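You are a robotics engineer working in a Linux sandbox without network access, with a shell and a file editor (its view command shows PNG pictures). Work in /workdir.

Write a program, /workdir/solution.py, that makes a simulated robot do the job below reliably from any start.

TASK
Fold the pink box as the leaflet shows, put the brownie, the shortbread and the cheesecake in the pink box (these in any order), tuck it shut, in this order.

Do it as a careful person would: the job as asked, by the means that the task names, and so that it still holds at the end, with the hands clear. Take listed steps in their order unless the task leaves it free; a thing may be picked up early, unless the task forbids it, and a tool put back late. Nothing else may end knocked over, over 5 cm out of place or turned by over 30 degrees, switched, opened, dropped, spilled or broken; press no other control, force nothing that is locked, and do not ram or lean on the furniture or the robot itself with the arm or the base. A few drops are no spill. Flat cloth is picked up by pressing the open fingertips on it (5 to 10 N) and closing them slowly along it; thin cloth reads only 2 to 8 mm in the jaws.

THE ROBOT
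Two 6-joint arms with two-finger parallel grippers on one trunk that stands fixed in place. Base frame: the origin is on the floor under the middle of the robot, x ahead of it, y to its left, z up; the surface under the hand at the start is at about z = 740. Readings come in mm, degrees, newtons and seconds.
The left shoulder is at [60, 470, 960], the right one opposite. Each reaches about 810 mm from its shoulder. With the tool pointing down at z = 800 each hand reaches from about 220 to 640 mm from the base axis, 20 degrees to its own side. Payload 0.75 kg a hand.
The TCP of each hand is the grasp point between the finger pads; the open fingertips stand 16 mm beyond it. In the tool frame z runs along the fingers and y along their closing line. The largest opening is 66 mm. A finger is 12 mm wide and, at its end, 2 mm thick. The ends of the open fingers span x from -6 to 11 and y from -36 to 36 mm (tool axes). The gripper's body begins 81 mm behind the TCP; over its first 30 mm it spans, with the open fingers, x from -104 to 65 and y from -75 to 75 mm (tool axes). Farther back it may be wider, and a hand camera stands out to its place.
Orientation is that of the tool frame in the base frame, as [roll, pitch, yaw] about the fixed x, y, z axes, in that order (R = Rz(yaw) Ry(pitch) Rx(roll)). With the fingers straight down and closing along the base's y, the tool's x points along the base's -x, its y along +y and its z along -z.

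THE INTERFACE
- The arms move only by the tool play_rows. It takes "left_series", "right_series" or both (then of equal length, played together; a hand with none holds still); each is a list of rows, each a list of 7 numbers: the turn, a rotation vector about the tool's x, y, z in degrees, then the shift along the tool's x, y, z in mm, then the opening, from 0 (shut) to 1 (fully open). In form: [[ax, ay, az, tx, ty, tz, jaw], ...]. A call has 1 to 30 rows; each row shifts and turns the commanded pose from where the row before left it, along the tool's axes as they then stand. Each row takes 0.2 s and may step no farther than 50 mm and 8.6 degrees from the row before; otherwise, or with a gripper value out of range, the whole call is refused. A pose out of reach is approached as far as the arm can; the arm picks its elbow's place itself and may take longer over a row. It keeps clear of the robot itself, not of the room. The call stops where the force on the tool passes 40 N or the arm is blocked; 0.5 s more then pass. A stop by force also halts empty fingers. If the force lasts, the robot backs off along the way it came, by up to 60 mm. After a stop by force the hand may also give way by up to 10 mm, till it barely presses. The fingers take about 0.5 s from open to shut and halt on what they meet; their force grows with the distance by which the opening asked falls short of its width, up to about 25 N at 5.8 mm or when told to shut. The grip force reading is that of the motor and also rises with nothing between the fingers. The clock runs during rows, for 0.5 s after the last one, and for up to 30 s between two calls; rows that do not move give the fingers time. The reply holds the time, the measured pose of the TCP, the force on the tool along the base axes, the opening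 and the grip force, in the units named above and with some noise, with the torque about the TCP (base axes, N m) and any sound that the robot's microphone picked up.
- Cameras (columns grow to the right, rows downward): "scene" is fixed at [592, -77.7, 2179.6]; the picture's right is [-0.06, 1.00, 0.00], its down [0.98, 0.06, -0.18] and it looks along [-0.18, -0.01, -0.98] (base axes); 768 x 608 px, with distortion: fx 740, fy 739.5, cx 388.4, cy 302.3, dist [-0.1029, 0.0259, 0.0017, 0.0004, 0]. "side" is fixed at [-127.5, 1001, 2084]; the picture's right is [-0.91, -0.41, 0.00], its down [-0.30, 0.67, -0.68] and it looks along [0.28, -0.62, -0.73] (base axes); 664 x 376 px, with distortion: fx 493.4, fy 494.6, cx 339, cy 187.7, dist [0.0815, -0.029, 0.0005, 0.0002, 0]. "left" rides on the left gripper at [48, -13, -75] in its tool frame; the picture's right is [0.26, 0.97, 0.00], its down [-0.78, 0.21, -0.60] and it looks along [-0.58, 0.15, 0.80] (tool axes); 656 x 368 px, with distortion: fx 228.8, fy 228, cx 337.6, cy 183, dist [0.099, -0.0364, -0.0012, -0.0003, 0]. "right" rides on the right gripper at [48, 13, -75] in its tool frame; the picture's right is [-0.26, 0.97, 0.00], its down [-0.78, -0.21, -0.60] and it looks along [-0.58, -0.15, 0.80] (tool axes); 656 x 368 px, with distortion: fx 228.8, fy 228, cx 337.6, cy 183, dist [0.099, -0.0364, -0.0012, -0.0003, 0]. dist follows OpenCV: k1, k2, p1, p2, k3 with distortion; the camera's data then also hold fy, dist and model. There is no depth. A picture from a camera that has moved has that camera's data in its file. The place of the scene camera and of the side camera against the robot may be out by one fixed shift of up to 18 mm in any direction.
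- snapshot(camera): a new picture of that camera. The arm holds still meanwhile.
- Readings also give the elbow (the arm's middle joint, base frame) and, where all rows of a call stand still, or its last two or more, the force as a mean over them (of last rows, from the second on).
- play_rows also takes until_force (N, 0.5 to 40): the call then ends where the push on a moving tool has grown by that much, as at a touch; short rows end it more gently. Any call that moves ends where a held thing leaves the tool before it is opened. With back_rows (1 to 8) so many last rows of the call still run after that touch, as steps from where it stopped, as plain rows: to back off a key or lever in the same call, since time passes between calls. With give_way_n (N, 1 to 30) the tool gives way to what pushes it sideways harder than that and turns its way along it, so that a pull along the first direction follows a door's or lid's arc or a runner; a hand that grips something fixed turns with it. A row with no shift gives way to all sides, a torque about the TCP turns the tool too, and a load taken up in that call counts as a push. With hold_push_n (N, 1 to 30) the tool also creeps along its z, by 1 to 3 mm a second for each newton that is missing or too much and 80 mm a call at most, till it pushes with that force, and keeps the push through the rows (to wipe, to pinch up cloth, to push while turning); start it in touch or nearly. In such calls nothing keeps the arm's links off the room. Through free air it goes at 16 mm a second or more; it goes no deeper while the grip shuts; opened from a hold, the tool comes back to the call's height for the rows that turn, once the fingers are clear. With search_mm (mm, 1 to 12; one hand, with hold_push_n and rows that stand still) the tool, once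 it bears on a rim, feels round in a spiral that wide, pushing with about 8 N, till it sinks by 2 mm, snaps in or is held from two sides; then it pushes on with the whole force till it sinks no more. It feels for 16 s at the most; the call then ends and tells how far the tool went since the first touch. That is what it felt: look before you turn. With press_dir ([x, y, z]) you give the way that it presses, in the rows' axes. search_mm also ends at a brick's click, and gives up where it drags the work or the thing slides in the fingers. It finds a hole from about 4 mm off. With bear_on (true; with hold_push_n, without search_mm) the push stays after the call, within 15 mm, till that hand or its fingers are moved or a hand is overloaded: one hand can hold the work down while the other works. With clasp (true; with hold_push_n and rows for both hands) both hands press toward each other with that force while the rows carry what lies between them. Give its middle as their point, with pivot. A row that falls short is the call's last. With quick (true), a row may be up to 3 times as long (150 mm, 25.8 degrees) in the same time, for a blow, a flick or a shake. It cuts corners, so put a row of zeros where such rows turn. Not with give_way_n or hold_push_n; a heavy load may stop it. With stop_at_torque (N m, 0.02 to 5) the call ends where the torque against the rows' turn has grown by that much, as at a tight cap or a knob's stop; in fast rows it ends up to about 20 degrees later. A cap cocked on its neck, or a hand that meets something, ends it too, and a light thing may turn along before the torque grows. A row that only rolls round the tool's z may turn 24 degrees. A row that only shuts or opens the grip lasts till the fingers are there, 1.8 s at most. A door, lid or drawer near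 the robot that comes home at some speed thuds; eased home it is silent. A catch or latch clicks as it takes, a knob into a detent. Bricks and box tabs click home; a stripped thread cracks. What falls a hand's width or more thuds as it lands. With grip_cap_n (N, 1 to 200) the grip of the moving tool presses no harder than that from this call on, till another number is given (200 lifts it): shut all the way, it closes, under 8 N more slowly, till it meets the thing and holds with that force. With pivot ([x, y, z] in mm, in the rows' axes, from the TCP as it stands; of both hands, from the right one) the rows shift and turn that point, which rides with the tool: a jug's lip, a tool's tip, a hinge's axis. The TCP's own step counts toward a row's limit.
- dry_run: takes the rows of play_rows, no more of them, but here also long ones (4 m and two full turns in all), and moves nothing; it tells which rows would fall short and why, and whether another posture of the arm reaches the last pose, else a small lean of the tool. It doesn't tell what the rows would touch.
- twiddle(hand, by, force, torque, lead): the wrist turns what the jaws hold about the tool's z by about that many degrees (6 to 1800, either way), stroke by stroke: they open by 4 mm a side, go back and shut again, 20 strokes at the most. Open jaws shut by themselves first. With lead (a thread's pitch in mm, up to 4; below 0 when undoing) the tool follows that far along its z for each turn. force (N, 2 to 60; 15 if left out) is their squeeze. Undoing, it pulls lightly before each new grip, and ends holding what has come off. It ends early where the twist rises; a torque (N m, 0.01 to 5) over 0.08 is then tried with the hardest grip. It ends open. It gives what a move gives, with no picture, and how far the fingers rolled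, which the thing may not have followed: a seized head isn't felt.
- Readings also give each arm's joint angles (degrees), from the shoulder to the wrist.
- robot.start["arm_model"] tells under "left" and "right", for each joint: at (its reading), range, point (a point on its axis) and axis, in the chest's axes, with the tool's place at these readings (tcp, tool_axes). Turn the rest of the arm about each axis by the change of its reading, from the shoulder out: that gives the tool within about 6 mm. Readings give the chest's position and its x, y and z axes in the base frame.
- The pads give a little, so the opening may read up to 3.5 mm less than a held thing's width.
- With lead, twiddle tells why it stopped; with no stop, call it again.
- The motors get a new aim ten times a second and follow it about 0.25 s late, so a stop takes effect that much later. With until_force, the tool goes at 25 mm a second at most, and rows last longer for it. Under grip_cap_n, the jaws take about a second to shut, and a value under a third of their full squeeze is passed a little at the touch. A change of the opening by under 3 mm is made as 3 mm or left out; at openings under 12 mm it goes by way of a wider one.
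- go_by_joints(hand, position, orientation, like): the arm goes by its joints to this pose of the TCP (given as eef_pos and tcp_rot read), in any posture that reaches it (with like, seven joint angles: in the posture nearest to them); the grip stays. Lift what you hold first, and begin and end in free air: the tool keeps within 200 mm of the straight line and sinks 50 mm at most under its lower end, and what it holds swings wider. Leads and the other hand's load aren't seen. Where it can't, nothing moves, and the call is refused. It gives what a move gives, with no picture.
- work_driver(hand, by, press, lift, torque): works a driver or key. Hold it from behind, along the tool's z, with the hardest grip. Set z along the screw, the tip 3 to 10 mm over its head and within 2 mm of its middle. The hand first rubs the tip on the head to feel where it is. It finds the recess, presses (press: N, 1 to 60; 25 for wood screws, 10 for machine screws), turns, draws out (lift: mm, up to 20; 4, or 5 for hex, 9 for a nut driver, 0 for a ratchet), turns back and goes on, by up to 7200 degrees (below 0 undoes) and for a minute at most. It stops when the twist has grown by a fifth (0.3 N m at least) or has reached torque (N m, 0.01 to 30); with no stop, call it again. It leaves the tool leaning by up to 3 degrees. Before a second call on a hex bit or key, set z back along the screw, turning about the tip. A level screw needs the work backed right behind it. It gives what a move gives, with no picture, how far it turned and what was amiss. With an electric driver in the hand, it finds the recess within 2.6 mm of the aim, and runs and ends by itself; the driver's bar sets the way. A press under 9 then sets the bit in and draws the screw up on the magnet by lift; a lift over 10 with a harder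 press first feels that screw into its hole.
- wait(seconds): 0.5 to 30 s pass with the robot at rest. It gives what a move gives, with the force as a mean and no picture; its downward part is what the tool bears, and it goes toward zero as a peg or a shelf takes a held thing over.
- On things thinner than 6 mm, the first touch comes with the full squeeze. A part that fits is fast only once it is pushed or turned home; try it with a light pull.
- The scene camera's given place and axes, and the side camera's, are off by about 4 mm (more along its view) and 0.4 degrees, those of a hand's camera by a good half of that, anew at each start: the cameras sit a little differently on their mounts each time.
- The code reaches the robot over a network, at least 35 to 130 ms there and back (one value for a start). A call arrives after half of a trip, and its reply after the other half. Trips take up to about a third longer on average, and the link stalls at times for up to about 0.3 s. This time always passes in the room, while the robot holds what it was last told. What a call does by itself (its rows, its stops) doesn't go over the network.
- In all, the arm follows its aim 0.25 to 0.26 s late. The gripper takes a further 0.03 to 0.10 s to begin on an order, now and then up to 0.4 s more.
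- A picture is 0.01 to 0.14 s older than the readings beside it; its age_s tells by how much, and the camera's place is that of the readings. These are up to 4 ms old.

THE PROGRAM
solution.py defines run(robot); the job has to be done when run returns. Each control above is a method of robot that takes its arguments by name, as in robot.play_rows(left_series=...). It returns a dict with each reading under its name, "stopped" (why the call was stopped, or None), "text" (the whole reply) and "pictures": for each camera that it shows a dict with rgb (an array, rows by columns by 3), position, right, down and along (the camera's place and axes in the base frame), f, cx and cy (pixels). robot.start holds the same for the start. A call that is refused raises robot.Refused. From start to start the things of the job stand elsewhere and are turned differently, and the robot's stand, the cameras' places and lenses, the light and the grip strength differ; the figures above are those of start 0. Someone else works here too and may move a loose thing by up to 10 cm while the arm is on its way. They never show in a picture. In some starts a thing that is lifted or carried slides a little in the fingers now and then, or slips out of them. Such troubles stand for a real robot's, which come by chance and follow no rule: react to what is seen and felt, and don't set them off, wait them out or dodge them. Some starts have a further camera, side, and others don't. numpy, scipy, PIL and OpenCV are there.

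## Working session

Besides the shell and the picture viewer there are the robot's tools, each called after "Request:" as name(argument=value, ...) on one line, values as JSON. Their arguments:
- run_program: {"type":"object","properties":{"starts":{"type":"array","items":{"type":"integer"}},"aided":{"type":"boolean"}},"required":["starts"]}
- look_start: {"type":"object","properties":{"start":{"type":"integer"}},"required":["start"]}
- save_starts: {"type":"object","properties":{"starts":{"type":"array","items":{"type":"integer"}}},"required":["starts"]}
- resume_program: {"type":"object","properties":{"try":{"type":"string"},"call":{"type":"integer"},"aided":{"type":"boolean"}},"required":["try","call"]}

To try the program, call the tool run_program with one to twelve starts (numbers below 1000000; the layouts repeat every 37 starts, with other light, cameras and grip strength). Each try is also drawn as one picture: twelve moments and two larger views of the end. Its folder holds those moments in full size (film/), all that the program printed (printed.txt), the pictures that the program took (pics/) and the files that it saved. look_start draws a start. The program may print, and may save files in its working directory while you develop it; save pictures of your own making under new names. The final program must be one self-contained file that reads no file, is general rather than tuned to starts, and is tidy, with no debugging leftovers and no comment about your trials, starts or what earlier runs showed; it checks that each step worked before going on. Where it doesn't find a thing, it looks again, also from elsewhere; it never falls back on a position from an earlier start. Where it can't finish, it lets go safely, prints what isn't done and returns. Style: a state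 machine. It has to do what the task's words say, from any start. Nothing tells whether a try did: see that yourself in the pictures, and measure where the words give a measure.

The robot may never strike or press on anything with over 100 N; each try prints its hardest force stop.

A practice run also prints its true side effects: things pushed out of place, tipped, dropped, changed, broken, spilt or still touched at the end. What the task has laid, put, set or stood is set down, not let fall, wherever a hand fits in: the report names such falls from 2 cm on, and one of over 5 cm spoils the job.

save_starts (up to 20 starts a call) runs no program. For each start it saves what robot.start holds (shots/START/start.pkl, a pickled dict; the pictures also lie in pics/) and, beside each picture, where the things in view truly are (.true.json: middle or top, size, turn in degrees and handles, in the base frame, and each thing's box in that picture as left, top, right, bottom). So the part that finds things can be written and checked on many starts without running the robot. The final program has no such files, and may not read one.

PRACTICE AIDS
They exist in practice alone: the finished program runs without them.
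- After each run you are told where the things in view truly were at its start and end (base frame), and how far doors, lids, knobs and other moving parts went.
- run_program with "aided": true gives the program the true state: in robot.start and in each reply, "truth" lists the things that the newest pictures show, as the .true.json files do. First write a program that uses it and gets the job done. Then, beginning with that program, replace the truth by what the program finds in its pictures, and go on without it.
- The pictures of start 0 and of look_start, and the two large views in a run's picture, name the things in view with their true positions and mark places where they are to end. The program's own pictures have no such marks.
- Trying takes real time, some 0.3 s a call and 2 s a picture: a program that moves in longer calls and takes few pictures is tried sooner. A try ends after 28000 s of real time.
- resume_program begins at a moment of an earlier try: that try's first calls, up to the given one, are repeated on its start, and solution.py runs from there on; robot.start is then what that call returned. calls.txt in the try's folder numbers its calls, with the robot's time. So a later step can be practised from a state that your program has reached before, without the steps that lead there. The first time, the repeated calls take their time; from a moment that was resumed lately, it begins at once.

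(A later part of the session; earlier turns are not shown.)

```bash
cd /workdir && cat src/a_geometry.py src/b_arm.py src/c_box.py
```

```text
"""Folds the pink box as the leaflet shows, puts the three cakes in it and tucks it shut.

The job is a state machine (class Job). Each state looks at the work, does one stroke on it and looks again;
it is left only when the pictures show that its step is done. Units: mm, degrees, newtons, seconds.
"""
import re
from collections import Counter, namedtuple
from functools import partial
from itertools import product

import cv2
import numpy as np
from scipy.optimize import least_squares
from scipy.spatial.transform import Rotation

TABLE = 740.


class Trouble(Exception):
    """A stroke could not be finished."""


# ------------------------------------------------------------------------------------------------ geometry
inv, norm = np.linalg.inv, np.linalg.norm
X, Y, Z = np.eye(3)


def cos(angle):
    return np.cos(np.radians(angle))


def sin(angle):
    return np.sin(np.radians(angle))


def polar(length, angle):
    return length * np.array([cos(angle), sin(angle)])


def heading(vector):
    return np.degrees(np.arctan2(vector[1], vector[0]))


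def wrap(angle, period=360.):
    return (angle + period / 2) % period - period / 2


def unit(vector):
    return vector / (norm(vector, axis=-1, keepdims=True) + 1e-12)


def sweep(start, end, step):
    """Values from start to end, both included, at most `step` apart."""
    return np.linspace(start, end, int(np.ceil(abs(end - start) / step)) + 1)


def rotm(degrees):
    return cv2.Rodrigues(np.radians(degrees, dtype=float))[0]


def rotvec(R):
    return np.degrees(Rotation.from_matrix(R).as_rotvec())


def Ry(angle):
    c, s = cos(angle), sin(angle)
    return np.array([[c, 0, s], [0, 1, 0], [-s, 0, c]])


def Rz(angle):
    c, s = cos(angle), sin(angle)
    return np.array([[c, -s, 0], [s, c, 0], [0, 0, 1]])


def frame(p=(0, 0, 0), R=np.eye(3)):
    T = np.eye(4)
    T[:3, :3], T[:3, 3] = R, p
    return T


def on_table(x, y, turn):
    return frame((x, y, TABLE), Rz(turn))


def place_of(T):
    return np.array([T[0, 3], T[1, 3], heading(T[:, 0])])


def apply(T, points):
    return np.asarray(points, float) @ T[:3, :3].T + T[:3, 3]


def twist(x):
    return frame(x[:3], rotm(x[3:]))


def untwist(T):
    return np.r_[T[:3, 3], rotvec(T[:3, :3])]


def raised(T, height):
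    return frame(height * Z) @ T


def between(A, B, t):
    return frame(A[:3, 3] + t * (B[:3, 3] - A[:3, 3]), A[:3, :3] @ rotm(t * rotvec(A[:3, :3].T @ B[:3, :3])))


def shell(bounds, step):
    """Points on the faces of a block."""
    grid = np.stack(np.meshgrid(*[sweep(low, high, step) for low, high in bounds], indexing='ij'), -1)
    outside = np.ones(grid.shape[:3], bool)
    outside[1:-1, 1:-1, 1:-1] = False
    return grid[outside]


def off_block(points, bounds):
    """Distance of each point from a block; negative inside it."""
    low, high = np.array(bounds, float).T
    beyond = np.maximum(low - points, points - high)
    return norm(np.maximum(beyond, 0), axis=-1) + np.minimum(beyond.max(-1), 0)


# ------------------------------------------------------------------------------------------------ the robot
# Hand poses have the tool's axes and lie midway between the fingertips.
TIP = 16.                                       # fingertips beyond the TCP
WIDE = 66.                                      # largest opening
CHISEL = (-2., 10.3)                            # a fingertip's edge, along the tool's x
BODY = (((-30, 35), (-80, 80), (-118, -90)), ((35, 65), (-30, 30), (-115, -84)),
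        ((-104, -30), (-25, 25), (-150, -100)), ((-35, 35), (-35, 35), (-250, -116)))
FINGER = np.array([(0, -2, 10.3, 0, 2), (45, -20, 21, 4, 24), (65, -28, 26, 2, 28), (88, -20, 20, 0, 25)])
BODY_POINTS = np.vstack([shell(block, 45) for block in BODY])
FINGER_POINTS = np.array([(x, y, -back) for back, *sizes in np.vstack([FINGER, FINGER[:2].mean(0)])
                          for x in sizes[:2] for y in sizes[2:]])

UPPER, FORE, WRIST = np.array([59.5, 0, 300.]), 300., 199.7 + TIP
Q_MIN = np.array([-175., -104, 2, -175, -105, -175])
Q_MAX = np.array([175., 70, 178, 175, 126, 175])
FRICTION = np.array([.22, .6, .48, .2, .2, .2])           # dead band of each joint, degrees
STIFFNESS = np.array([90., 280, 240, 55, 100, 20])        # N m / rad

Point = namedtuple('Point', 'pose gap force', defaults=(None, (0, 0, 0)))
Aim = namedtuple('Aim', 'motors point lead')


def as_point(point):
    return point if isinstance(point, Point) else Point(point)


def hand(p, looks, lean=0., roll=0., finger=0.):
    """Pose with a fingertip's lowest corner at p. The camera faces the heading `looks`; the fingers point `lean`
    degrees toward that heading and `roll` degrees to its left. That fingertip lies `finger` left of the middle."""
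    R = Rz(looks) @ rotm([roll, 0, 0]) @ Ry(-lean) @ np.diag([-1., 1, -1])
    return frame(p, R) @ frame((-np.interp(lean, (-4, 4), CHISEL), -finger, 0))


def hand_points(pose, gap):
    finger = FINGER_POINTS + gap / 2 * Y
    return apply(pose, np.vstack([BODY_POINTS, finger, finger * (1, -1, 1)]))


def off_hand(points, pose, gap):
    """Least distance of the points from the hand."""
    if not len(points):
        return np.inf
    p = apply(inv(pose), points)
    back, aside = -p[:, 2], abs(p[:, 1]) - gap / 2
    x0, x1, y0, y1 = (np.interp(back, FINGER[:, 0], column) for column in FINGER.T[1:])
    beyond = np.stack([np.maximum(x0 - p[:, 0], p[:, 0] - x1), np.maximum(y0 - aside, aside - y1),
                       np.maximum(-back, back - 90)], 1)
    fingers = norm(np.maximum(beyond, 0), axis=1) + np.minimum(beyond.max(1), 0)
    return min(fingers.min(), *(off_block(p, block).min() for block in BODY))


class Arm:
    """One arm: its kinematics, its readings and what it was last told."""

    def __init__(self, name, start):
        self.name = name
        self.side = 1. if name == 'right' else -1.
        self.shoulder = np.array([60., -470 * self.side, 960.])
        self.offset = np.zeros(6)                   # true joint angles less the motors' readings
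        self.bias = np.zeros(6)                     # how far the joints come to rest short of their aims
        self.gain = 1.                              # by which a downward push is asked for harder than it is meant
        self.halted = False
        self.read(start)
        self.given_mount = self.mount = inv(self.reading) @ camera_pose(start['pictures'][name])
        self.aim = Aim(self.reading, Point(self.pose, self.width), np.zeros(6))

    def read(self, reply):
        R = Rotation.from_euler('xyz', reply[self.name + '_tcp_rot'], degrees=True).as_matrix()
        self.reading = frame(reply[self.name + '_eef_pos'], R) @ frame(TIP * Z)
        q = self.ik(self.reading)
        self.q = np.delete(np.array(reply[self.name + '_joint angles'], float), 2) if q is None else q
        self.width, self.push = reply[self.name + '_grip_width'], reply[self.name + '_force'][2]

    @property
    def pose(self):
        return self.fk(self.q + self.offset)

    @property
    def goal(self):
        return self.aim.point.pose

    def fk(self, q):
        turn = Rz(self.side * q[0])
        fore = turn @ Ry(q[1] + q[2])
        R = fore @ Rz(self.side * q[3]) @ Ry(q[4]) @ Rz(self.side * q[5])
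        return frame(self.shoulder + turn @ Ry(q[1]) @ UPPER + FORE * fore[:, 2] + WRIST * R[:, 2], R)

    def ik(self, T):
        wrist = T[:3, 3] - WRIST * T[:3, 2] - self.shoulder
        upper = norm(UPPER)
        c = (wrist @ wrist - upper ** 2 - FORE ** 2) / (2 * upper * FORE)
        if abs(c) > 1:
            return None
        bend, crank = np.arccos(c), np.arctan2(UPPER[0], UPPER[2])
        lift = np.arctan2(norm(wrist[:2]), wrist[2]) - np.arctan2(FORE * np.sin(bend), upper + FORE * np.cos(bend))
        q1, q2, q3 = heading(wrist), np.degrees(lift - crank), np.degrees(bend + crank)
        W = (Rz(q1) @ Ry(q2 + q3)).T @ T[:3, :3]
        q5 = np.degrees(np.arccos(np.clip(W[2, 2], -1, 1)))
        return np.array([self.side * q1, q2, q3, self.side * heading(W[:2, 2]), q5,
                         self.side * heading([-W[2, 0], W[2, 1]])])

    def room(self, T):
        """Degrees to the nearest joint limit or singular posture; negative where T is out of reach."""
        q = self.ik(T)
        if q is None:
            return -30.
        q = q - self.offset
        return min((q - Q_MIN).min(), (Q_MAX - q).min(), (q[2] - 20) / 2, q[4] - 8, 130 - abs(q[3]))

    def swing(self, A, B, step=6):
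        """Poses from A to B with the joints turning evenly."""
        q0, q1 = self.ik(A), self.ik(B)
        if q0 is None or q1 is None:
            raise Trouble('the %s arm cannot reach that far' % self.name)
        return [self.fk(q0 + t * (q1 - q0)) for t in sweep(0, 1, step / (abs(q1 - q0).max() + 1))[1:]]

    def jacobian(self, q):
        """Motion of the hand (m, rad) per radian of each joint."""
        T = self.fk(q)
        nudged = [self.fk(q + .01 * joint) for joint in np.eye(6)]
        return np.stack([np.r_[np.degrees(N[:3, 3] - T[:3, 3]) / 1000, rotvec(N[:3, :3] @ T[:3, :3].T)] / .01
                         for N in nudged], 1)

    def wind_up(self, q, force, lead):
        """Degrees by which the soft joints' aims must run ahead for the fingertips to press with this force."""
        if not np.any(force):
            return np.zeros(6)
        J = self.jacobian(q)
        firm = np.clip((-force[2] - 8) / 10, 0, 1)
        from_lead = np.linalg.solve(J.T, STIFFNESS * np.radians(lead))[2]
        return np.degrees(J[:3].T @ (force * (1, 1, self.gain) - firm * from_lead * Z) / STIFFNESS)

    def aims(self, way, step, turn):
        """The motors' aims along a way, in short steps. Each joint's aim leads by its dead band as it moves."""
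        last, lead, q_last, aims = self.aim.point, self.aim.lead, self.ik(self.goal), []
        for point in map(as_point, way):
            gap, force = last.gap if point.gap is None else point.gap, np.array(point.force, float)
            change = point.pose - last.pose
            far = max(norm(change[:3, 3]), norm(change[:3, 3] - TIP * change[:3, 2]), norm(force - last.force))
            rows = max(far / step, norm(rotvec(last.pose[:3, :3].T @ point.pose[:3, :3])) / turn, .5)
            for t in sweep(0, 1, 1.0001 / rows)[1:]:
                at = Point(between(last.pose, point.pose, t), last.gap + t * (gap - last.gap),
                           last.force + t * (force - last.force))
                q = self.ik(at.pose)
                if q is None or (q - self.offset > Q_MAX - 1).any() or (q - self.offset < Q_MIN + 1).any():
                    raise Trouble('the %s arm cannot reach that far' % self.name)
                if q_last is not None:
                    lead = np.clip(lead + 4 * (q - q_last), -FRICTION, FRICTION)
                motors = q - self.offset + self.bias + lead + self.wind_up(q, at.force, lead)
                aims.append(Aim(self.fk(motors), at, lead))
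                q_last = q
            last = Point(point.pose, gap, force)
        return aims

    def correction(self):
        """An aim that takes up what the joints still miss their goal by."""
        wanted = self.ik(self.goal) - self.offset
        miss, lead = wanted - self.q, self.aim.lead
        lagging = (miss * lead > 0) & (abs(lead) > .8 * FRICTION)
        self.bias = self.bias + np.where(lagging, .6, .25) * np.clip(miss, -1, 1)
        lead = np.where(abs(miss) > .07, .85 * np.sign(miss) * FRICTION, .7 * lead)
        return Aim(self.fk(wanted + self.bias + lead), self.aim.point, lead)

    def halt(self):
        """After a stop the robot aims at about the pose that it reads."""
        self.aim, self.halted = Aim(self.reading, Point(self.pose, self.aim.point.gap), np.zeros(6)), True

    def resume(self):
        """At rest in free air, the readings tell what the robot has aimed at since a stop."""
        if self.halted:
            _, point, lead = self.aim
            self.aim, self.halted = Aim(self.fk(self.q + self.bias + lead), Point(self.pose, point.gap), lead), False


class Rig:
    """Moves the arms through true hand poses (base frame) and takes pictures."""

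    def __init__(self, robot):
        self.robot = robot
        self.left, self.right = self.arms = Arm('left', robot.start), Arm('right', robot.start)
        self.clicks = 0

    def other(self, arm):
        return self.left if arm is self.right else self.right

    def take(self, reply):
        for arm in self.arms:
            arm.read(reply)
        heard = re.search(r'heard:(.*)', reply['text'])
        self.clicks += heard.group(1).count('click') if heard else 0
        return reply

    def wait(self, seconds):
        self.take(self.robot.wait(seconds=seconds))

    def view(self, arm=None):
        """A picture from this arm's hand, or from the scene camera."""
        name = arm.name if arm else 'scene'
        return View(self.robot.snapshot(camera=name)['pictures'][name], arm)

    @staticmethod
    def row(A, B):
        step = inv(A @ frame(-TIP * Z)) @ B @ frame(-TIP * Z)
        return np.r_[rotvec(step[:3, :3]), step[:3, 3]]

    def play(self, plans, **options):
        """Sends each arm's aims as rows. A call that ends only because a grip changed is taken up again."""
        count = max(map(len, plans.values()))
        todo = [{arm: plan[min(i, len(plan) - 1)] for arm, plan in plans.items()} for i in range(count)]
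        while todo:
            series, done = {arm.name + '_series': [] for arm in plans}, [0]
            while len(done) <= 30 and done[-1] < len(todo):
                aims = todo[done[-1]]
                steps = np.array([self.row(arm.aim.motors, aim.motors) for arm, aim in aims.items()])
                parts = max(1, np.ceil(np.max(norm(steps.reshape(-1, 2, 3), axis=2) / (8.4, 48))))
                for arm, aim in aims.items():
                    motors = between(arm.aim.motors, aim.motors, 1 / parts)
                    opening = np.clip(aim.point.gap / WIDE, 0, 1)
                    series[arm.name + '_series'].append(np.r_[self.row(arm.aim.motors, motors), opening].tolist())
                    arm.aim = aim._replace(motors=motors)
                done.append(done[-1] + int(parts == 1))
            stopped = self.take(self.robot.play_rows(**series, **options))['stopped']
            if stopped and 'left the tool' in stopped:
                row = re.search(r'row (\d+)', stopped)
                for arm in plans:
                    arm.aim = arm.aim._replace(motors=arm.reading)
                todo = todo[min(done[int(row.group(1)) if row else -1], len(todo) - 1):]
            elif stopped:
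                for arm in plans:
                    arm.halt()
                raise Trouble(stopped.split(';')[0])
            else:
                todo = todo[done[-1]:]

    def move(self, ways, step=40., turn=7., rest=0, grip=None):
        """Each arm follows its way, by at most `step` and `turn` a row, and then stands for `rest` rows."""
        plans = {arm: arm.aims(list(way) + list(way[-1:]) * rest, step, turn) for arm, way in ways.items()}
        self.play(plans, **({} if grip is None else {'grip_cap_n': grip}))

    def bear(self, arm):
        """Makes up, or takes off, what the hand's downward push is out by."""
        meant = -arm.aim.point.force[2]
        for _ in range(3):
            if abs(meant - arm.push) > 2.5:
                arm.gain = np.clip(arm.gain + .9 * (meant - arm.push) / meant, .6, 1.9)
                self.move({arm: [arm.aim.point]}, rest=2)

    def settle(self, arm, within=1.):
        for _ in range(4):
            if norm((arm.goal - arm.pose)[:3, 3]) > within:
                self.play({arm: [arm.correction()] * 2})


# ------------------------------------------------------------------------------------------------ the things
# Box frame: origin under the middle of the base, u (x) toward the front wall, v (y) across, z up. The box is
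# worked with its front toward the left arm, so that the side at +v is the one near the robot.
CARD = 3.
WALL, RIM, INNER, LID = 51.1, 6.7, 48.9, 183.3          # from crease to crease, or to the free edge
CAKES = {'cheesecake': (65., 42., 23.), 'shortbread': (65., 40., 19.), 'brownie': (50., 50., 22.)}


class Panel:
    """A flat piece of the blank. It turns up about a crease through `pivot`, from which it lies toward `out`."""

    def __init__(self, parent, pivot, out, outline):
        self.parent, self.pivot, self.out = parent, np.r_[pivot, CARD / 2], np.r_[out, 0.]
        outline = np.array(outline, np.float32)
        self.outline = (outline if cv2.contourArea(outline, True) > 0 else outline[::-1]).astype(float)
        self.face = np.insert(self.outline, 2, CARD / 2, 1)
        self.width = ((self.outline - pivot) @ out).max()
        spots = product(*map(partial(sweep, step=12), self.outline.min(0), self.outline.max(0)))
        self.points = np.array([(*spot, CARD / 2) for spot in spots if cv2.pointPolygonTest(outline, spot, True) > -3])

    def hinge(self, angle):
        R = rotm(angle * np.array([self.out[1], -self.out[0], 0]))
        return frame(self.pivot - R @ self.pivot, R)


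def cut_blank():
    def mirrored(*half):
        return list(half) + [(u, -v) for u, v in half[::-1]]

    panels = {
        'base': Panel(None, (0, 0), (0, 0), mirrored((96.6, 91.5), (-96.6, 91.5))),
        'front': Panel('base', (96.6, 0), (1, 0), mirrored((147.7, 92), (96.6, 92))),
        'rim': Panel('front', (147.7, 0), (1, 0), mirrored((154.4, 88.5), (147.7, 88.5))),
        'inner': Panel('rim', (154.4, 0), (1, 0), mirrored((203.3, 86), (154.4, 88.5))),
        'back': Panel('base', (-96.6, 0), (-1, 0), mirrored((-96.6, 92), (-147.7, 92))),
        'lid': Panel('back', (-147.7, 0), (-1, 0), mirrored((-147.7, 87.2), (-331, 87.2))),
        'flap': Panel('lid', (-331, 0), (-1, 0), mirrored((-331, 83), (-374.5, 70.5)))}
    side = np.array([(93.2, 91.5), (93.2, 142.7), (-93.2, 142.7), (-93.2, 91.5)])
    wing = np.array([(-155, 87.2), (-156, 95), (-162, 105), (-178, 118), (-202, 130.5), (-308, 130.5), (-325, 87.2)])
    ear = np.array([(93.2, 94.5), (152.3, 94.5), (152.3, 131), (132.5, 141), (93.2, 141)])
    for name, v in (('far', -1), ('near', 1)):
        panels[name + ' side'] = Panel('base', (0, 91.5 * v), (0, v), side * (1, v))
        panels[name + ' wing'] = Panel('lid', (0, 87.2 * v), (0, v), wing * (1, v))
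        for end, u in (('front', 1), ('back', -1)):
            panels['%s %s ear' % (name, end)] = Panel(name + ' side', (93.2 * u, 0), (u, 0), ear * (u, v))
    return panels


PANELS = cut_blank()
CREASES = list(PANELS)[1:]
ROLLED = {'front': 90, 'rim': 80, 'inner': 99, 'near front ear': 90, 'far front ear': 90}       # the finished front
UNROLLED = {'front': 56, 'rim': 12, 'inner': 98, 'near front ear': 85, 'far front ear': 85}     # and sprung open again


def unfolded(angles):
    """Where each panel lies in the box frame, for these crease angles."""
    poses = {}
    for name, panel in PANELS.items():
        poses[name] = poses[panel.parent] @ panel.hinge(angles.get(name, 0.)) if panel.parent else np.eye(4)
    return poses


def card_points(angles):
    return np.vstack([apply(pose, PANELS[name].points) for name, pose in unfolded(angles).items()])


def cake_block(name):
    length, width, height = CAKES[name]
    return (-length / 2, length / 2), (-width / 2, width / 2), (0, height)


class Room:
    """What is known of the box, of the cakes and of what the hands must keep clear of."""
    PLATFORM = ((-300, 180), (-800, 800), (0, 832))          # the robot's own stand

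    def __init__(self):
        self.box = None                                      # pose of the box frame
        self.angles = dict.fromkeys(CREASES, 0.)
        self.expected = {}                                   # angles that a stroke should have left, not yet seen
        self.cakes = {}                                      # pose of each cake, at the middle of its foot
        self.missed_at = np.zeros(2)                         # where a hand last failed to see its cake
        self.leaflet = None                                  # pose of the middle of its foot, and half its width
        self.table_from = None                               # the table is known to reach this near the robot

    def shapes(self):
        """The box's angles if the last stroke worked, and if it did not."""
        return [{**self.angles, **self.expected}] + [self.angles] * bool(self.expected)

    def standing_card(self):
        points = np.vstack([card_points(angles) for angles in self.shapes()])
        return apply(self.box, points[points[:, 2] > 7]) if self.box is not None else np.zeros((0, 3))

    def cake_points(self, but=None):
        return np.vstack([np.zeros((0, 3))] + [apply(pose, shell(cake_block(name), 8))
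                                               for name, pose in self.cakes.items() if name != but])

    def off_leaflet(self, points):
        if self.leaflet is None:
            return np.inf
        pose, half = self.leaflet
        x, y, z = apply(inv(pose), points).T
        return np.max([.85 * (.6 * z - x), abs(y) - half, z - 300], 0).min()

    def off_fixtures(self, points):
        return min(off_block(points, self.PLATFORM).min(), self.off_leaflet(points))
```

```bash
cd /workdir && python3 dev/pr.py 'near side' 096 | cut -c1-250; python3 dev/pr.py 'near side' 091 | cut -c1-250; python3 dev/pr.py 'near side' 088 | cut -c1-250; cat dev/pr.py; ls runs/096_start99 runs/096_start99/film
```

```text
63 near s 58:4 57:17 57:27 56:36 55:45 53:53 -> 28
64 near s 62:4 62:18 61:28 58:37 56:46 54:55 -> 29
67 near s 65:4 64:18 63:29 -> 14
67 near s 60:15 59:32 57:42 56:52 54:62 51:72 -> 40
68 near s 60:4 59:18 58:27 57:37 55:45 54:54 -> 29
92 near s 59:5 58:18 58:27 57:37 56:46 -> 29
93 near s 65:4 64:18 63:29 57:37 56:46 54:54 -> 28
94 near s 61:4 60:17 59:27 58:36 56:46 -> 28
95 near s 62:5 62:19 60:28 56:37 55:46 54:54 -> 29
96 near s 62:4 61:18 60:28 57:36 56:45 54:53 -> 28
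97 near s 58:4 58:17 57:27 56:36 55:45 -> 21
98 near s 64:4 63:18 62:28 59:38 55:44 -> 26
99 near s 61:5 60:18 59:28 55:36 54:44 -> 22
74 near s 57:4 56:17 56:26 55:35 53:52 -> 28
76 near s 56:4 55:16 55:25 -> 20
76 near s 53:22 52:38 51:47 -> 41
79 near s 58:4 58:17 57:27 56:35 55:44 -> 28
80 near s 63:4 62:18 61:28 59:38 55:45 54:54 -> 28
81 near s 63:4 63:18 62:28 58:37 55:45 54:54 -> 28
82 near s 63:4 62:18 61:28 60:37 55:45 54:53 -> 28
83 near s 65:4 64:18 63:28 59:37 55:45 54:53 -> 28
84 near s 66:4 64:18 63:29 60:38 58:47 55:56 -> 30
85 near s 58:4 58:17 57:26 56:35 55:44 -> 28
86 near s 58:4 57:18 56:27 55:35 54:44 -> 27
88 near s 60:4 59:18 59:27 57:36 56:45 -> 28
38 near s 58:4 57:17 56:26 55:35 48:40 48:47 -> 24
41 near s 59:5 58:18 57:27 55:36 48:40 48:48 -> 24
42 near s 57:4 56:17 56:26 53:34 48:39 48:47 -> 22
43 near s 58:5 58:18 57:27 56:36 51:43 48:48 -> 16
46 near s 59:4 59:18 58:27 56:36 49:41 48:47 -> 24
50 near s 61:4 60:18 60:27 58:36 49:38 48:46 -> 23
52 near s 57:3 56:16 56:26 48:31 48:39 48:46 -> 23
53 near s 58:5 57:18 56:27 55:36 53:44 48:48 -> 24
54 near s 58:4 57:17 57:26 56:35 50:41 48:47 -> 24
65 near s 57:4 56:17 55:26 55:35 51:42 48:48 -> 24
66 near s 63:4 62:18 61:28 59:38 -> 20
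77 near s 65:4 64:18 63:28 -> 15
77 near s 64:17 62:34 60:45 57:56 55:66 51:77 -> 43
import sys,re; sys.path.insert(0,'/workdir/dev'); from lg import *
for f in sorted(sum((glob.glob(f'/workdir/runs/{r}*/dyn.pkl') for r in sys.argv[2:]),[])):
    D={d['n']:d for d in pickle.load(open(f,'rb'))}; L=open(f.replace('dyn.pkl','dbg.txt')).read().split('\n')
    for i,l in enumerate(L):
        m=re.match(r'\s*> (\d+) \d+s prise (\w+ side|\w+ wing|inner|flap)',l)
        if m and re.search(sys.argv[1],m.group(2)):
            n0=int(m.group(1)); nx=next((x for x in L[i+1:] if 'look' in x),''); n1=int(nx.split()[1]) if nx else n0+25; t='pink box '+TN[m.group(2)]; out=[]; last=None
            for n in range(n0+1,n1):
                d=D.get(n)
                if d and d['arms']['right']['gf']>4:
                    z=d['arms']['right']['goal'][2,2]
                    if last is not None and abs(z-last)<1e-4: out.pop()
                    last=z; out.append('%.0f:%.0f'%(d['arms']['right']['w'],d['truth'].get(t,{}).get('now',-1)))
            print(f.split('/')[-2][9:],m.group(2)[:6],' '.join(out),'->',re.search(SH[m.group(2)]+r'=(-?\d+)',nx).group(1) if SH[m.group(2)]+'=' in nx else '?')
runs/096_start99:
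calls.txt
ck_114.pkl
ck_138.pkl
ck_164.pkl
ck_171.pkl
ck_188.pkl
ck_209.pkl
ck_230.pkl
ck_247.pkl
ck_252.pkl
ck_266.pkl
ck_287.pkl
ck_294.pkl
ck_3.pkl
ck_301.pkl
ck_308.pkl
ck_315.pkl
ck_322.pkl
ck_329.pkl
ck_336.pkl
ck_343.pkl
ck_350.pkl
ck_357.pkl
ck_364.pkl
ck_371.pkl
ck_378.pkl
ck_385.pkl
ck_392.pkl
ck_399.pkl
ck_406.pkl
ck_413.pkl
ck_420.pkl
ck_427.pkl
ck_43.pkl
ck_434.pkl
ck_60.pkl
ck_78.pkl
ck_98.pkl
dbg.txt
dyn.pkl
film
film.png
log.pkl
pics
printed.txt
solution.py

runs/096_start99/film:
00_0s.png
01_95s.png
02_353s.png
03_575s.png
04_664s.png
05_738s.png
06_763s.png
07_799s.png
08_823s.png
09_847s.png
10_883s.png
11_889s.png
```

```bash
cd /workdir && sed -n '/near side/,$p' runs/096_start99/dbg.txt | head -30 | cut -c1-220; sed -n '280,292p' runs/096_start99/calls.txt | cut -c1-220; ls runs/096_start99/pics | head -80; cat dev/lg.py
```

```text
    look 257 near side [ 307. -184.   83.] NS=1 
  > 257 548s carry right far side -40 1.0 0 [ 412. -200.   90.] margin 66
    look 271 near side [ 409. -200.   90.] NS=1 
  > 271 575s prise near side -55 -1 0 margin 22
   !! 288 ['the right upper arm leant on something, up to 16 N']
   !! 290 ['the right upper arm leant on something, up to 17 N']
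    look 292 near side [ 332. -325.   12.] LID=-11 NS=22 ERR [102.7 107.1  78.4] LID=11 NS=-22 q0.10/366 NOFIT
   !! 293 ['the right forearm leant on something, up to 8 N']
Trouble (raise the near side): the box is not in sight
   !! 295 ['the right forearm leant on something, up to 7 N']
   !! 297 ['the right forearm leant on something, up to 18 N']
    look 299 near side [ 442. -344.   -2.] BW=-10 LID=67 NS=22 ERR [-35.6 143.8  91.7] BW=10 LID=-67 NS=-22 q0.00/499 NOFIT
   !! 300 ['the right forearm leant on something, up to 13 N']
Trouble (raise the near side): the box is not in sight
   !! 304 ['the right forearm leant on something, up to 9 N']
    look 306 near side [ 443. -339.   -8.] BW=-2 LID=32 FS=84 NS=22 ERR [-51.2 133.7  98. ] LID=-32 NS=-22 q0.05/398 NOFIT
   !! 307 ['the right forearm leant on something, up to 8 N']
Trouble (raise the near side): the box is not in sight
   !! 311 ['the right forearm leant on something, up to 11 N']
    look 313 near side [ 444. -340.   -8.] NS=22 ERR [-53.2 134.4  98.3] LID=-32 NS=-22 q0.02/471 NOFIT
   !! 314 ['the right forearm leant on something, up to 10 N']
Trouble (raise the near side): the box is not in sight
   !! 318 ['the right forearm leant on something, up to 8 N']
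    look 320 near side [ 442. -340.   -8.] NS=22 ERR [-52.2 134.5  98.6] LID=-32 NS=-22 q0.00/507 NOFIT
   !! 321 ['the right forearm leant on something, up to 7 N']
Trouble (raise the near side): the box is not in sight
   !! 325 ['the right forearm leant on something, up to 6 N']
    look 327 near side [ 441. -341.   -9.] NS=22 ERR [-52.1 135.1  98.8] LID=-32 NS=-22 q0.00/519 NOFIT
   !! 328 ['the right forearm leant on something, up to 6 N']
Trouble (raise the near side): the box is not in sight
280 596.1 s play_rows
281 599.6 s play_rows
282 603.0 s play_rows
283 606.4 s play_rows
284 607.5 s play_rows
285 610.9 s play_rows
286 617.4 s wait
287 619.8 s play_rows
288 624.2 s play_rows
289 624.2 s snapshot
290 627.4 s play_rows
291 627.5 s snapshot
292 627.5 s snapshot
000_left.json
000_left.png
000_right.json
000_right.png
000_scene.json
000_scene.png
000_side.json
000_side.png
004_scene.json
004_scene.png
007_right.json
007_right.png
009_right.json
009_right.png
012_right.json
012_right.png
014_right.json
014_right.png
017_right.json
017_right.png
019_right.json
019_right.png
022_right.json
022_right.png
024_right.json
024_right.png
030_left.json
030_left.png
033_left.json
033_left.png
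035_left.json
035_left.png
038_left.json
038_left.png
040_left.json
040_left.png
043_left.json
043_left.png
045_left.json
045_left.png
048_left.json
048_left.png
052_scene.json
052_scene.png
055_scene.json
055_scene.png
057_left.json
057_left.png
060_left.json
060_left.png
065_left.json
065_left.png
077_left.json
077_left.png
079_left.json
079_left.png
081_left.json
081_left.png
086_left.json
086_left.png
099_left.json
099_left.png
101_left.json
101_left.png
103_left.json
103_left.png
111_left.json
111_left.png
122_left.json
122_left.png
126_right.json
126_right.png
129_right.json
129_right.png
130_scene.json
130_scene.png
142_right.json
142_right.png
146_right.json
146_right.png
import sys,pickle,numpy as np,glob
G={'__name__':'sol'}; exec(open('/workdir/solution.py').read(),G); globals().update({k:v for k,v in G.items() if k not in('print','__name__')})
def logs(pat,kind):
    for f in sorted(glob.glob(f'/workdir/runs/{pat}/log.pkl')):
        for r in pickle.load(open(f,'rb')):
            if r.get('kind')==kind: r['run']=f.split('/')[-2]; yield r
def img(rec): return cv2.imdecode(rec['pic']['rgb'],1)[...,::-1].copy()
def sheet(ims,cols,out,scale=1):
    ims=[cv2.resize(i,None,fx=scale,fy=scale,interpolation=cv2.INTER_AREA if scale<1 else cv2.INTER_LINEAR) for i in ims]; h,w=max(i.shape[0] for i in ims),max(i.shape[1] for i in ims)
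    S=np.zeros((h*-(-len(ims)//cols),w*cols,3),np.uint8)
    for k,i in enumerate(ims): S[k//cols*h:k//cols*h+i.shape[0],k%cols*w:k%cols*w+i.shape[1]]=i
    cv2.imwrite(out,S)
```

```bash
cd /workdir && cat src/e_eyes.py; cat dev/build.sh; cat dev/hooks.py 2>/dev/null | head -150; ls dev
```

```text
class Eyes:
    """Looks at the things from good viewpoints and keeps the room up to date."""

    def __init__(self, rig, room):
        self.rig, self.room = rig, room
        self.scene_error = np.eye(4)
        self.table = None                       # the scene camera's view of the table, without the arms
        self.seen = {}                          # for each hand, the pixels that have shown card or wood

    def park(self, arm):
        pose = hand((280, -480 * arm.side, 1000), 0)
        if not np.allclose(arm.goal, pose):
            travel(self.rig, self.room, arm, Point(pose, WIDE))

    def overview(self):
        for arm in self.rig.arms:
            self.park(arm)
        self.table = self.rig.view()
        self.table.pose = self.scene_error @ self.table.pose
        return self.table

    def view_from(self, arm, eye, target, headings):
        """Takes a picture from as near to `eye` as the hand may go, its camera facing one of these headings."""
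        self.park(self.rig.other(arm))
        things, outward = obstacles(self.rig, self.room, arm), heading(target - arm.shoulder)
        headings = sorted(headings, key=lambda looks: abs(wrap(looks - outward)))
        inward = unit((arm.shoulder - eye) * (1, 1, 0))
        for back, up in sorted(product(range(0, 300, 20), (0, 40, 80, -40)), key=norm):
            for looks in headings:
                pose = viewing(arm, eye + back * inward + up * Z, target, looks)
                if arm.room(pose) > 4 and clearance(self.room, things, pose, WIDE) > 30:
                    return self.view_at(arm, pose)
        raise Trouble('the %s hand has no view there' % arm.name)

    def view_at(self, arm, pose):
        travel(self.rig, self.room, arm, Point(pose, WIDE), rest=2)
        return self.rig.view(arm)

    def mask_fingers(self, views):
        for view in views:
            seen = cv2.medianBlur(np.uint8(np.maximum(view.pink, view.wood) > .55), 5)
            self.seen[view.arm.name] = seen | self.seen.get(view.arm.name, 0)
        for view in views:
            seen = cv2.morphologyEx(self.seen[view.arm.name], cv2.MORPH_CLOSE, np.ones((7, 7)))
            view.free = np.float32(cv2.erode(seen, np.ones((7, 7)), borderValue=0))
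        return views

    def blank_points(self):
        return apply(self.room.box, card_points(self.room.angles))

    def cluttered(self, spot):
        """The share of the table round a spot that does not show bare wood."""
        around = np.arange(-45, 46, 5.)
        bare = np.float32((self.table.wood > .4) & (self.table.wood > 2 * self.table.pink))
        return 1 - self.table.plan(bare, spot[0] + around, spot[1] + around, TABLE).mean()

    def find_box(self, view, turns):
        for angles in self.room.shapes():
            box = find_box(view, angles, np.array([400., -150]), (300, 400), turns, 6.)
            if box is not None:
                x, y, turn = place_of(box)
                box = find_box(view, angles, np.array([x, y]), (12, 12), turn + np.arange(-4, 5), 2.)
            if box is not None:
                return box
        raise Trouble('the box is not in sight')

    def find_cake(self, name, not_at=None):
        """Searches the table for a cake, from above and then with the left hand's camera."""
        cake = find_cake(self.table, name, np.array([470., 100]), (260, 380), mm=3.)
        if cake is not None and not_at is not None and norm((cake - not_at)[:2, 3]) < 30:
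            cake = None
        for x, y in product((360, 520), (60, 200, 340)):
            if cake is None:
                spot = np.array([x, y, TABLE])
                view = self.view_from(self.rig.left, spot + 330 * Z, spot, (0, -90, 90))
                cake = find_cake(view, name, spot[:2], (160, 160), mm=2.)
        if cake is None:
            raise Trouble('the %s is not in sight' % name)
        return cake

    def survey(self):
        view = self.overview()
        self.room.box, self.room.leaflet = self.find_box(view, np.arange(0, 360, 4.)), find_leaflet(view)
        self.room.cakes = {name: self.find_cake(name) for name in CAKES}
        self.room.table_from = np.vstack([self.blank_points(), self.room.cake_points()])[:, 0].min()
        return True

    def blank_views(self, arm):
        """Views of the flat blank from hand poses like those of the strokes, or as near to them as there is room."""
        self.park(self.rig.other(arm))
        box, things = self.room.box, obstacles(self.rig, self.room, arm)
        outward = heading(box[:3, 3] - arm.shoulder)
        for looks, lean, roll, ahead, height in ((-70, -3, -9, -30, 130), (0, -30, 0, -30, 150), (70, -3, 9, -30, 130),
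                                                 (70, 9, -28, 10, 70), (0, 25, 0, -10, 70), (-70, 9, 28, 10, 70),
                                                 (-20, -9, 30, -60, 80), (20, -9, -30, -60, 80)):
            for up, back in sorted(product((0, 40, 80, 120), range(-40, 400, 10)), key=lambda by: by[0] + abs(by[1])):
                pose = hand(box[:3, 3] + Rz(outward) @ (ahead - back, 0, height + up), outward + looks, lean, roll)
                if arm.room(pose) > 4 and clearance(self.room, things, pose, WIDE) > 35:
                    yield self.view_at(arm, pose)
                    break

    def calibrate(self):
        """Finds the arms' joint offsets and the cameras' seats from views of the flat blank."""
        before = self.room.box
        views = self.mask_fingers([view for arm in self.rig.arms[::-1] for view in self.blank_views(arm)])
        sightings = list(filter(None, (sight_blank(view, before) for view in views)))
        self.survey()
        moved = place_of(inv(before) @ self.room.box)
        if norm(moved[:2]) > 4 or abs(moved[2]) > 1.5:
            raise Trouble('the blank was moved meanwhile')
        if any(sum(sighting[0].arm is arm for sighting in sightings) < 4 for arm in self.rig.arms):
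            raise Trouble('too few views of the blank')
        box = calibrate(self.rig.arms, sightings, before)
        self.scene_error = frame((box - before)[:3, 3]) @ self.scene_error
        self.survey()
        self.room.box = box
        return True

    def viewpoints(self, name, along):
        """What to look at to judge a crease, the way across it, and two places to look from (box frame)."""
        panel = PANELS[name]
        if name.endswith(' ear'):
            spot, out = np.array([93 * panel.out[0], 60 * PANELS[panel.parent].out[1], 30]), X
        elif name == 'base':
            spot, out = np.array([30, 0, 30]), X
        elif name == 'flap' and self.room.shapes()[0]['lid'] > 20:
            return np.array([-10, 0, 70]), X, [(20, 0, 370), (200, 0, 290)]
        else:
            on_crease = panel.pivot + along * abs(panel.out[[1, 0, 2]])
            spot = apply(unfolded(self.room.shapes()[0])[name], on_crease + .4 * panel.width * panel.out)
            out = panel.out
        return spot, out, [spot + 250 * Z + aside * out for aside in (-95, 95)]

    def look(self, arm, name, along=0.):
        """Two views of a panel, from either side of its crease, give the box's pose and its creases' angles."""
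        room = self.room
        for _ in range(3):
            spot, out, eyes = self.viewpoints(name, along)
            eyes = sorted(apply(room.box, eyes), key=lambda eye: norm(eye - arm.pose[:3, 3]))
            headings = heading(room.box[:3, :3] @ out) + np.array([0, 180])
            if self.observe([self.view_from(arm, eye, apply(room.box, spot), headings) for eye in eyes], name):
                return
            room.box = self.find_box(self.overview(), place_of(room.box)[2] + np.arange(-40, 41, 4.))
        raise Trouble('the box cannot be made out')

    def observe(self, views, name):
        """Fits the box to the views and tells whether it fits. Creases are let loose where edges are missing."""
        room = self.room
        loose = {crease for crease, angle in room.expected.items()
                 if crease == name or abs(angle - room.angles[crease]) > 14}
        self.mask_fingers(views)
        fit = best_fit(views, room.box, room.shapes(), loose)
        astray = {crease for panel, found, due in zip(PANELS, *fit.support(fit.x)) if found < .4 * due - 6
                  for crease in line_of(panel)}
        if astray:
            shapes = [fit.angles(fit.x)]
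            if room.shapes()[0]['front'] > 75:
                shapes.append({**room.angles, **UNROLLED})
            again = best_fit(views, on_table(*fit.x[:3]), shapes, loose | astray)
            fit = again if again.worth(again.x) > fit.worth(fit.x) + 12 else fit
        found, due = map(sum, fit.support(fit.x))
        if found > max(50, .6 * due):
            room.box, room.angles, room.expected = on_table(*fit.x[:3]), fit.seen_angles(), {}
            if room.angles['front'] > 75:                    # it stays upright only when rolled over the ears
                room.angles.update(ROLLED)
            return True

    def look_at_cake(self, name, close=True):
        """Finds a cake with a hand's camera; with `close`, again from just above it."""
        room, height = self.room, 270
        for _ in range(5):
            was = room.cakes[name]
            arm = min(self.rig.arms, key=lambda arm: norm(was[:3, 3] - arm.shoulder) + 90 * (arm is self.rig.right))
            target = was[:3, 3] + 20 * Z
            view = self.view_from(arm, target + height * Z, target, heading(target - arm.shoulder) + np.array([0, 180]))
            boxed = abs(apply(inv(room.box), target)[:2]).max() < 90
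            cake = find_cake(view, name, target[:2], (120, 120), TABLE + CARD * boxed, 2.)
            if cake is None:
                self.overview()
                room.cakes[name], height = self.find_cake(name, was), 270
                continue
            room.cakes[name] = cake
            if norm((cake - was)[:2, 3]) < 20:
                fine = find_cake(view, name, cake[:2, 3], (6, 6), cake[2, 3])
                room.cakes[name] = cake if fine is None else fine
                if not close or height < 200:
                    return
                height = 165
        raise Trouble('the %s is not in sight' % name)
#!/bin/bash
# build.sh "RESUME=..;UNTIL=..;SEE=.." extra files
cd /workdir; { cat src/*.py | sed 's/^    return frame((x, y, foot), Rz(turn)) if score/    view.score = score\n&/; s/^        if found > max(50, .6 \* due)/        self.fit, self.astray = fit, astray\n&/'; cat dev/hooks.py; echo "RESUME = UNTIL = None; SEE = 2; VISITS = 99"; echo "$1"; shift; for f in "$@"; do cat dev/$f; done; } > solution.py; python3 -m py_compile solution.py


# ==== development hooks
import pickle, os, time, sys, gzip, traceback
_print = print; LINES = []
def print(*a, file=None, **k):
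    import io; b = io.StringIO(); _print(*a, file=b, **k); LINES.append(b.getvalue())
    if MOCK or LINES[-1].startswith(('END', 'Not done', 'HALT')): _print(LINES[-1], end='')
    else: open('dbg.txt', 'a').write(LINES[-1])
MOCK = False; LASTV = []
np.set_printoptions(precision=1, suppress=True, linewidth=220)
TN = {'far side': 'left side', 'near side': 'right side', 'front': 'front wall', 'rim': 'wall top', 'inner': 'inner wall', 'back': 'back wall', 'lid': 'lid', 'flap': 'lid flap', 'far wing': 'left lid wing', 'near wing': 'right lid wing', 'far front ear': 'left front ear', 'far back ear': 'left back ear', 'near front ear': 'right front ear', 'near back ear': 'right back ear'}
SH = dict(zip(TN, 'FS NS FW RIM IW BW LID FL fw nw ffe fbe nfe nbe'.split()))
class Spy:
    def __init__(s, robot):
        s._r = robot; s.start = robot.start; s.Refused = robot.Refused; s.n = 0; s.truth = {}; s.fresh = {}; s.t = 0; s.log = []; s.dyn = []; s.rig = None; s.note(robot.start)
    def note(s, r):
        s.t = r.get('time_s', s.t)
        if r.get('truth'): s.fresh = {t['name']: t for t in r['truth']}; s.truth.update(s.fresh)
    def __getattr__(s, name):
        f = getattr(s._r, name)
        def call(**kw):
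            r = f(**kw); s.n += 1; s.note(r)
            extra = [l for l in r['text'].split('\n') if l and not l.startswith(('time_s', 'left_', 'right_', 'chest', 'left joints allow', 'right joints allow', 'taken', 'stops so far')) and 'left the tool' not in l]
            if extra: print('   !!', s.n, [e[:140] for e in extra])
            if name == 'snapshot': s.pic = r['pictures'][kw['camera']]
            elif s.rig: s.dyn.append(dict(n=s.n, t=s.t, truth=dict(s.fresh), arms={a.name: dict(goal=a.goal, force=a.aim.point.force, gap=a.aim.point.gap, motors=a.aim.motors, lead=a.aim.lead, bias=a.bias, offset=a.offset, pos=r[a.name+'_eef_pos'], rot=r[a.name+'_tcp_rot'], F=r[a.name+'_force'], w=r[a.name+'_grip_width'], gf=r[a.name+'_gripper_force']) for a in s.rig.arms}))
            return r
        return call
def true_state(T, angles, F=None):
    """T: all that was ever told; F: what the newest pictures show"""
    F = F if F and 'pink box' in F else T
    A = dict(angles); A.update({n: T['pink box '+t]['now'] for n, t in TN.items() if 'pink box '+t in T})
    b = F['pink box']; x0 = np.array([*b['centre'][:2], b['yaw']-90.])
    if 'pink box back wall' not in F and 'pink box lid' in F and A['back'] > 3:
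        p = apply(inv(on_table(*x0)), F['pink box lid']['pivot']); A['back'] = heading([-p[0]-96.6, p[2]-1.5])
    U = unfolded(A); M, P = [np.zeros(3)], [b['centre']]
    for n, t in TN.items():
        if 'pink box '+t in F and 'ear' not in n and 'wing' not in n and (PANELS[n].parent == 'base' or 'pink box '+TN[PANELS[n].parent] in F):
            M.append(apply(U[n], PANELS[n].pivot)); P.append(F['pink box '+t]['pivot'])
    M, P = np.array(M), np.array(P, float)
    x = least_squares(lambda x: np.r_[(apply(on_table(*x), M)-P)[:, :2].ravel(), x[2]-x0[2]], x0).x
    return on_table(*x), A
def show(A): return ' '.join('%s=%.0f' % (SH[n], a) for n, a in A.items() if abs(a) > .9)
def packed(pic): return {**pic, 'rgb': cv2.imencode('.png', pic['rgb'])[1]}
_view = Rig.view
def view(self, arm=None):
    v = _view(self, arm); v.record = dict(n=self.robot.n, pic=packed(self.robot.pic), pose=v.pose, arm=arm and arm.name, q=arm and arm.q); LASTV[:] = [v]; return v
Rig.view = view
_perform = Job.perform
def perform(self, stroke, place, cake=None):
    f = getattr(stroke, 'func', stroke); k = getattr(stroke, 'keywords', {}); spy = self.rig.robot
    print('  >', spy.n, '%.0fs' % spy.t, f.__name__, *[getattr(getattr(v, 'func', v), '__name__', None) or getattr(v, 'name', None) or (place_of(v).round() if n == 'to' else v) for n, v in k.items() if n not in ('grasp', 'hook')], 'margin %.0f' % self.rehearse(stroke, place, cake).margin)
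    _perform(self, stroke, place, cake)
Job.perform = perform
_calibrate = calibrate
def calibrate(arms, sightings, box):
    B = _calibrate(arms, sightings, box); job = JOB[0]; spy = job.rig.robot
    print('  cal', [sum(s[0].arm is a for s in sightings) for a in arms], *[a.offset for a in arms])
    spy.log.append(dict(kind='cal', views=[s[0].record for s in sightings], box0=box, box=B, truth=dict(spy.truth)))
    if spy.truth: job.delta = (B-true_state(spy.truth, job.room.angles, spy.fresh)[0])[:3, 3]; print('  delta', job.delta)
    return B
_look_at_cake = Eyes.look_at_cake
def look_at_cake(self, name, close=True):
    _look_at_cake(self, name, close); spy = self.rig.robot
    if name in spy.truth:
        t = spy.truth[name]; e = place_of(self.room.cakes[name])-[*(t['centre'][:2]+JOB[0].delta[:2]), t['yaw']]; e[2] = wrap(e[2], 90 if name == 'brownie' else 180)
        print('    cake', name, t['centre'], t['tilt'], 'err', e)
Eyes.look_at_cake = look_at_cake
_find_cake = find_cake
def find_cake(view, name, centre, reach, *a, **k):
    c = _find_cake(view, name, centre, reach, *a, **k); spy = JOB[0].rig.robot
    if max(reach) > 10: spy.log.append(dict(kind='cake' if max(reach) > 50 else 'sees', views=[view.record], name=name, centre=centre, found=c, truth=dict(spy.truth), delta=JOB[0].delta))
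    return c
_sees = Performance.sees
def sees(self, arm, name):
    if MOCK: return True
    ok = _sees(self, arm, name); spy = self.rig.robot; t = spy.truth.get(name)
    print('    sees', spy.n, name, ok, '%.2f' % LASTV[0].score, 'true', t and np.array(t['centre'])+JOB[0].delta*(1, 1, 0)-self.place[:3, 3]-CAKES[name][2]/2*Z)
    return ok
_convey = Performance.convey
def convey(self, arm, start, end):
    w = arm.width; _convey(self, arm, start, end); print('    width', w, arm.width)
Performance.convey = convey
Performance.sees = sees
JOB = []
def save(job, name):
    eyes = {k: v for k, v in job.eyes.__dict__.items() if k not in ('rig', 'room', 'table', 'fit', 'astray')}
    pickle.dump(dict(n=job.rig.robot.n, arms=[{**a.__dict__, 'aim': (a.aim.motors, tuple(a.aim.point), a.aim.lead)} for a in job.rig.arms], room=job.room.__dict__, eyes=eyes, table=job.eyes.table and {**job.eyes.table.record, 'pose': job.eyes.table.pose}, clicks=job.rig.clicks, locked=job.locked, state=job.state, visits=job.visits, strokes=job.strokes, delta=job.delta, truth=job.rig.robot.truth), open(name, 'wb'))
def unpacked(record, arms=()):
    v = View({**record['pic'], 'rgb': cv2.imdecode(record['pic']['rgb'], 1)}, next((a for a in arms if a.name == record['arm']), None)); v.pose = record['pose']; v.q = record['q']; v.record = record; return v
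def restore(job, path):
    d = pickle.load(open(path, 'rb')); spy = job.rig.robot; spy.n = d['n']; spy.truth = {**d['truth'], **spy.truth}
    for a, s in zip(job.rig.arms, d['arms']): a.__dict__.update(s); a.aim = Aim(s['aim'][0], Point(*s['aim'][1]), s['aim'][2])
    job.rig.clicks = d.get('clicks', 0); job.locked = d.get('locked', False); job.room.__dict__.update(d['room']); job.eyes.__dict__.update(d['eyes']); job.eyes.table = unpacked(d['table']); job.state, job.visits, job.strokes, job.delta = {'raise the first side wall': 'lay the blank straight'}.get(d['state'], d['state']), d['visits'], d['strokes'], d['delta']
class Halt(BaseException): pass
def run(robot):
    spy = Spy(robot)
    if RESUME: spy.start = {**spy.start, 'pictures': pickle.load(open('/workdir/shots/0/start.pkl', 'rb'))['pictures']}
    job = Job(spy); spy.rig = job.rig; JOB[:] = [job]; job.delta = np.zeros(3); t0 = time.time()
    if RESUME: restore(job, '/workdir/runs/'+RESUME)
    def hooked(name, f):
        def state():
            if name == UNTIL or job.visits[name] > VISITS: save(job, 'ck_end.pkl'); print('HALT call', spy.n); raise Halt
            job.visits[name] -= 1
            if job.eyes.table: save(job, 'ck_%d.pkl' % spy.n)
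            job.visits[name] += 1
            return f()
        return state
    job.states = {n: hooked(n, f) for n, f in job.states.items()}
    try: globals().get('experiment', Job.run)(job)
    except Halt: pass
    except Exception as e: print('END crash', repr(e)[:200], [(f.name, f.lineno) for f in traceback.extract_tb(e.__traceback__)][-4:])
    finally:
        pickle.dump(spy.log, open('log.pkl', 'wb')); pickle.dump(spy.dyn, open('dyn.pkl', 'wb')); print('END', job.state, 'troubles', sum(l.startswith('Trouble') for l in LINES), 'visits', *job.visits.values(), 'calls', spy.n, 'sim %.0f real %.0f cpu %.0f' % (spy.t, time.time()-t0, time.process_time()))
def observe(self, views, name):
    spy = self.rig.robot; job = JOB[0]; room = self.room; rec = dict(kind='look', views=[v.record for v in views], name=name, box0=room.box, angles0=dict(room.angles), expected=dict(room.expected), delta=job.delta, state=job.state); ok = True
    if spy.truth:
        F = dict(spy.fresh); rec['scene'] = self.rig.view().record; T = dict(spy.truth); F.update(spy.fresh)
        B, A = true_state(T, room.shapes()[0], F); B = frame(job.delta*(1, 1, 0))@B; rec.update(box=B, angles=A, truth=T, fresh=list(F))
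    spy.log.append(rec); q = ''
    if SEE:
        ok = _observe(self, views, name); rec.update(box1=room.box, angles1=dict(room.angles)); f, d = map(sum, self.fit.support(self.fit.x)); q = 'q%.2f/%d%s' % (f/max(d, 1), d, '' if ok else ' NOFIT')
    sums = lambda A: {**A, 'inner': A['inner']+A['rim'], 'rim': 0}
    S = A if spy.truth else room.angles; changed = {n: a for n, a in S.items() if abs(a-getattr(job, 'last', {}).get(n, 0)) > 2.5 or n == name}; job.last = dict(S)
    if spy.truth and SEE:
        e = place_of(inv(B)@room.box); bad = show({n: sums(room.angles)[n]-a for n, a in sums(A).items() if abs(sums(room.angles)[n]-a) > 4})
        q = 'ERR %s %s %s' % (e, bad, q) if bad or norm(e[:2]) > 4.5 or abs(e[2]) > 1.2 or not ok else ''
    print('    look', spy.n, name, place_of(B if spy.truth else room.box).round(), ' '.join('%s=%.0f' % (SH[n], a) for n, a in changed.items()), q)
    if spy.truth and SEE < 2: room.box = B; room.angles = {n: a*(abs(a) > 1.5) for n, a in A.items()}; room.expected = {}; return True
    return ok
_observe = getattr(Eyes, 'observe', None); Eyes.observe = observe
a1.py
a2.py
a3.py
a4.py
base.py
box.py
build.sh
cam.py
ck1.py
cl.py
coll.py
cs.py
cs2.py
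cs3.py
devtools.py
dq.py
dr.py
dy.py
e1.py
e10.py
e2.py
e3.py
e4.py
e5.py
e6.py
e7.py
e8.py
e9.py
ed.py
f1.py
f10.py
f11.py
f12.py
f13.py
f14.py
f15.py
f16.py
f17.py
f18.py
f19.py
f2.py
f20.py
f21.py
f22.py
f3.py
f4.py
f5.py
f6.py
f7.py
f8.py
f9.py
flat.py
fz.py
g1.py
g2.py
g3.py
g4.py
g5.py
g6.py
geo.py
h1.py
h2.py
h3.py
h4.py
hooks.py
kin.py
kinlib.py
lay.py
lg.py
lib0.py
lk.py
mall.sh
med.py
mk.py
mk.sh
mock.py
mock2.py
mont.py
ob.py
opt.py
pr.py
rect.py
rig.py
s1.py
s2.py
s3.py
s4.py
s5.py
s6.py
s7.py
s8.py
sh.py
stn.py
t1.py
t2.py
tmpflat.py
top.py
tr.py
vis0.py
x1.py
xf.py
xp.py
zm.py
```

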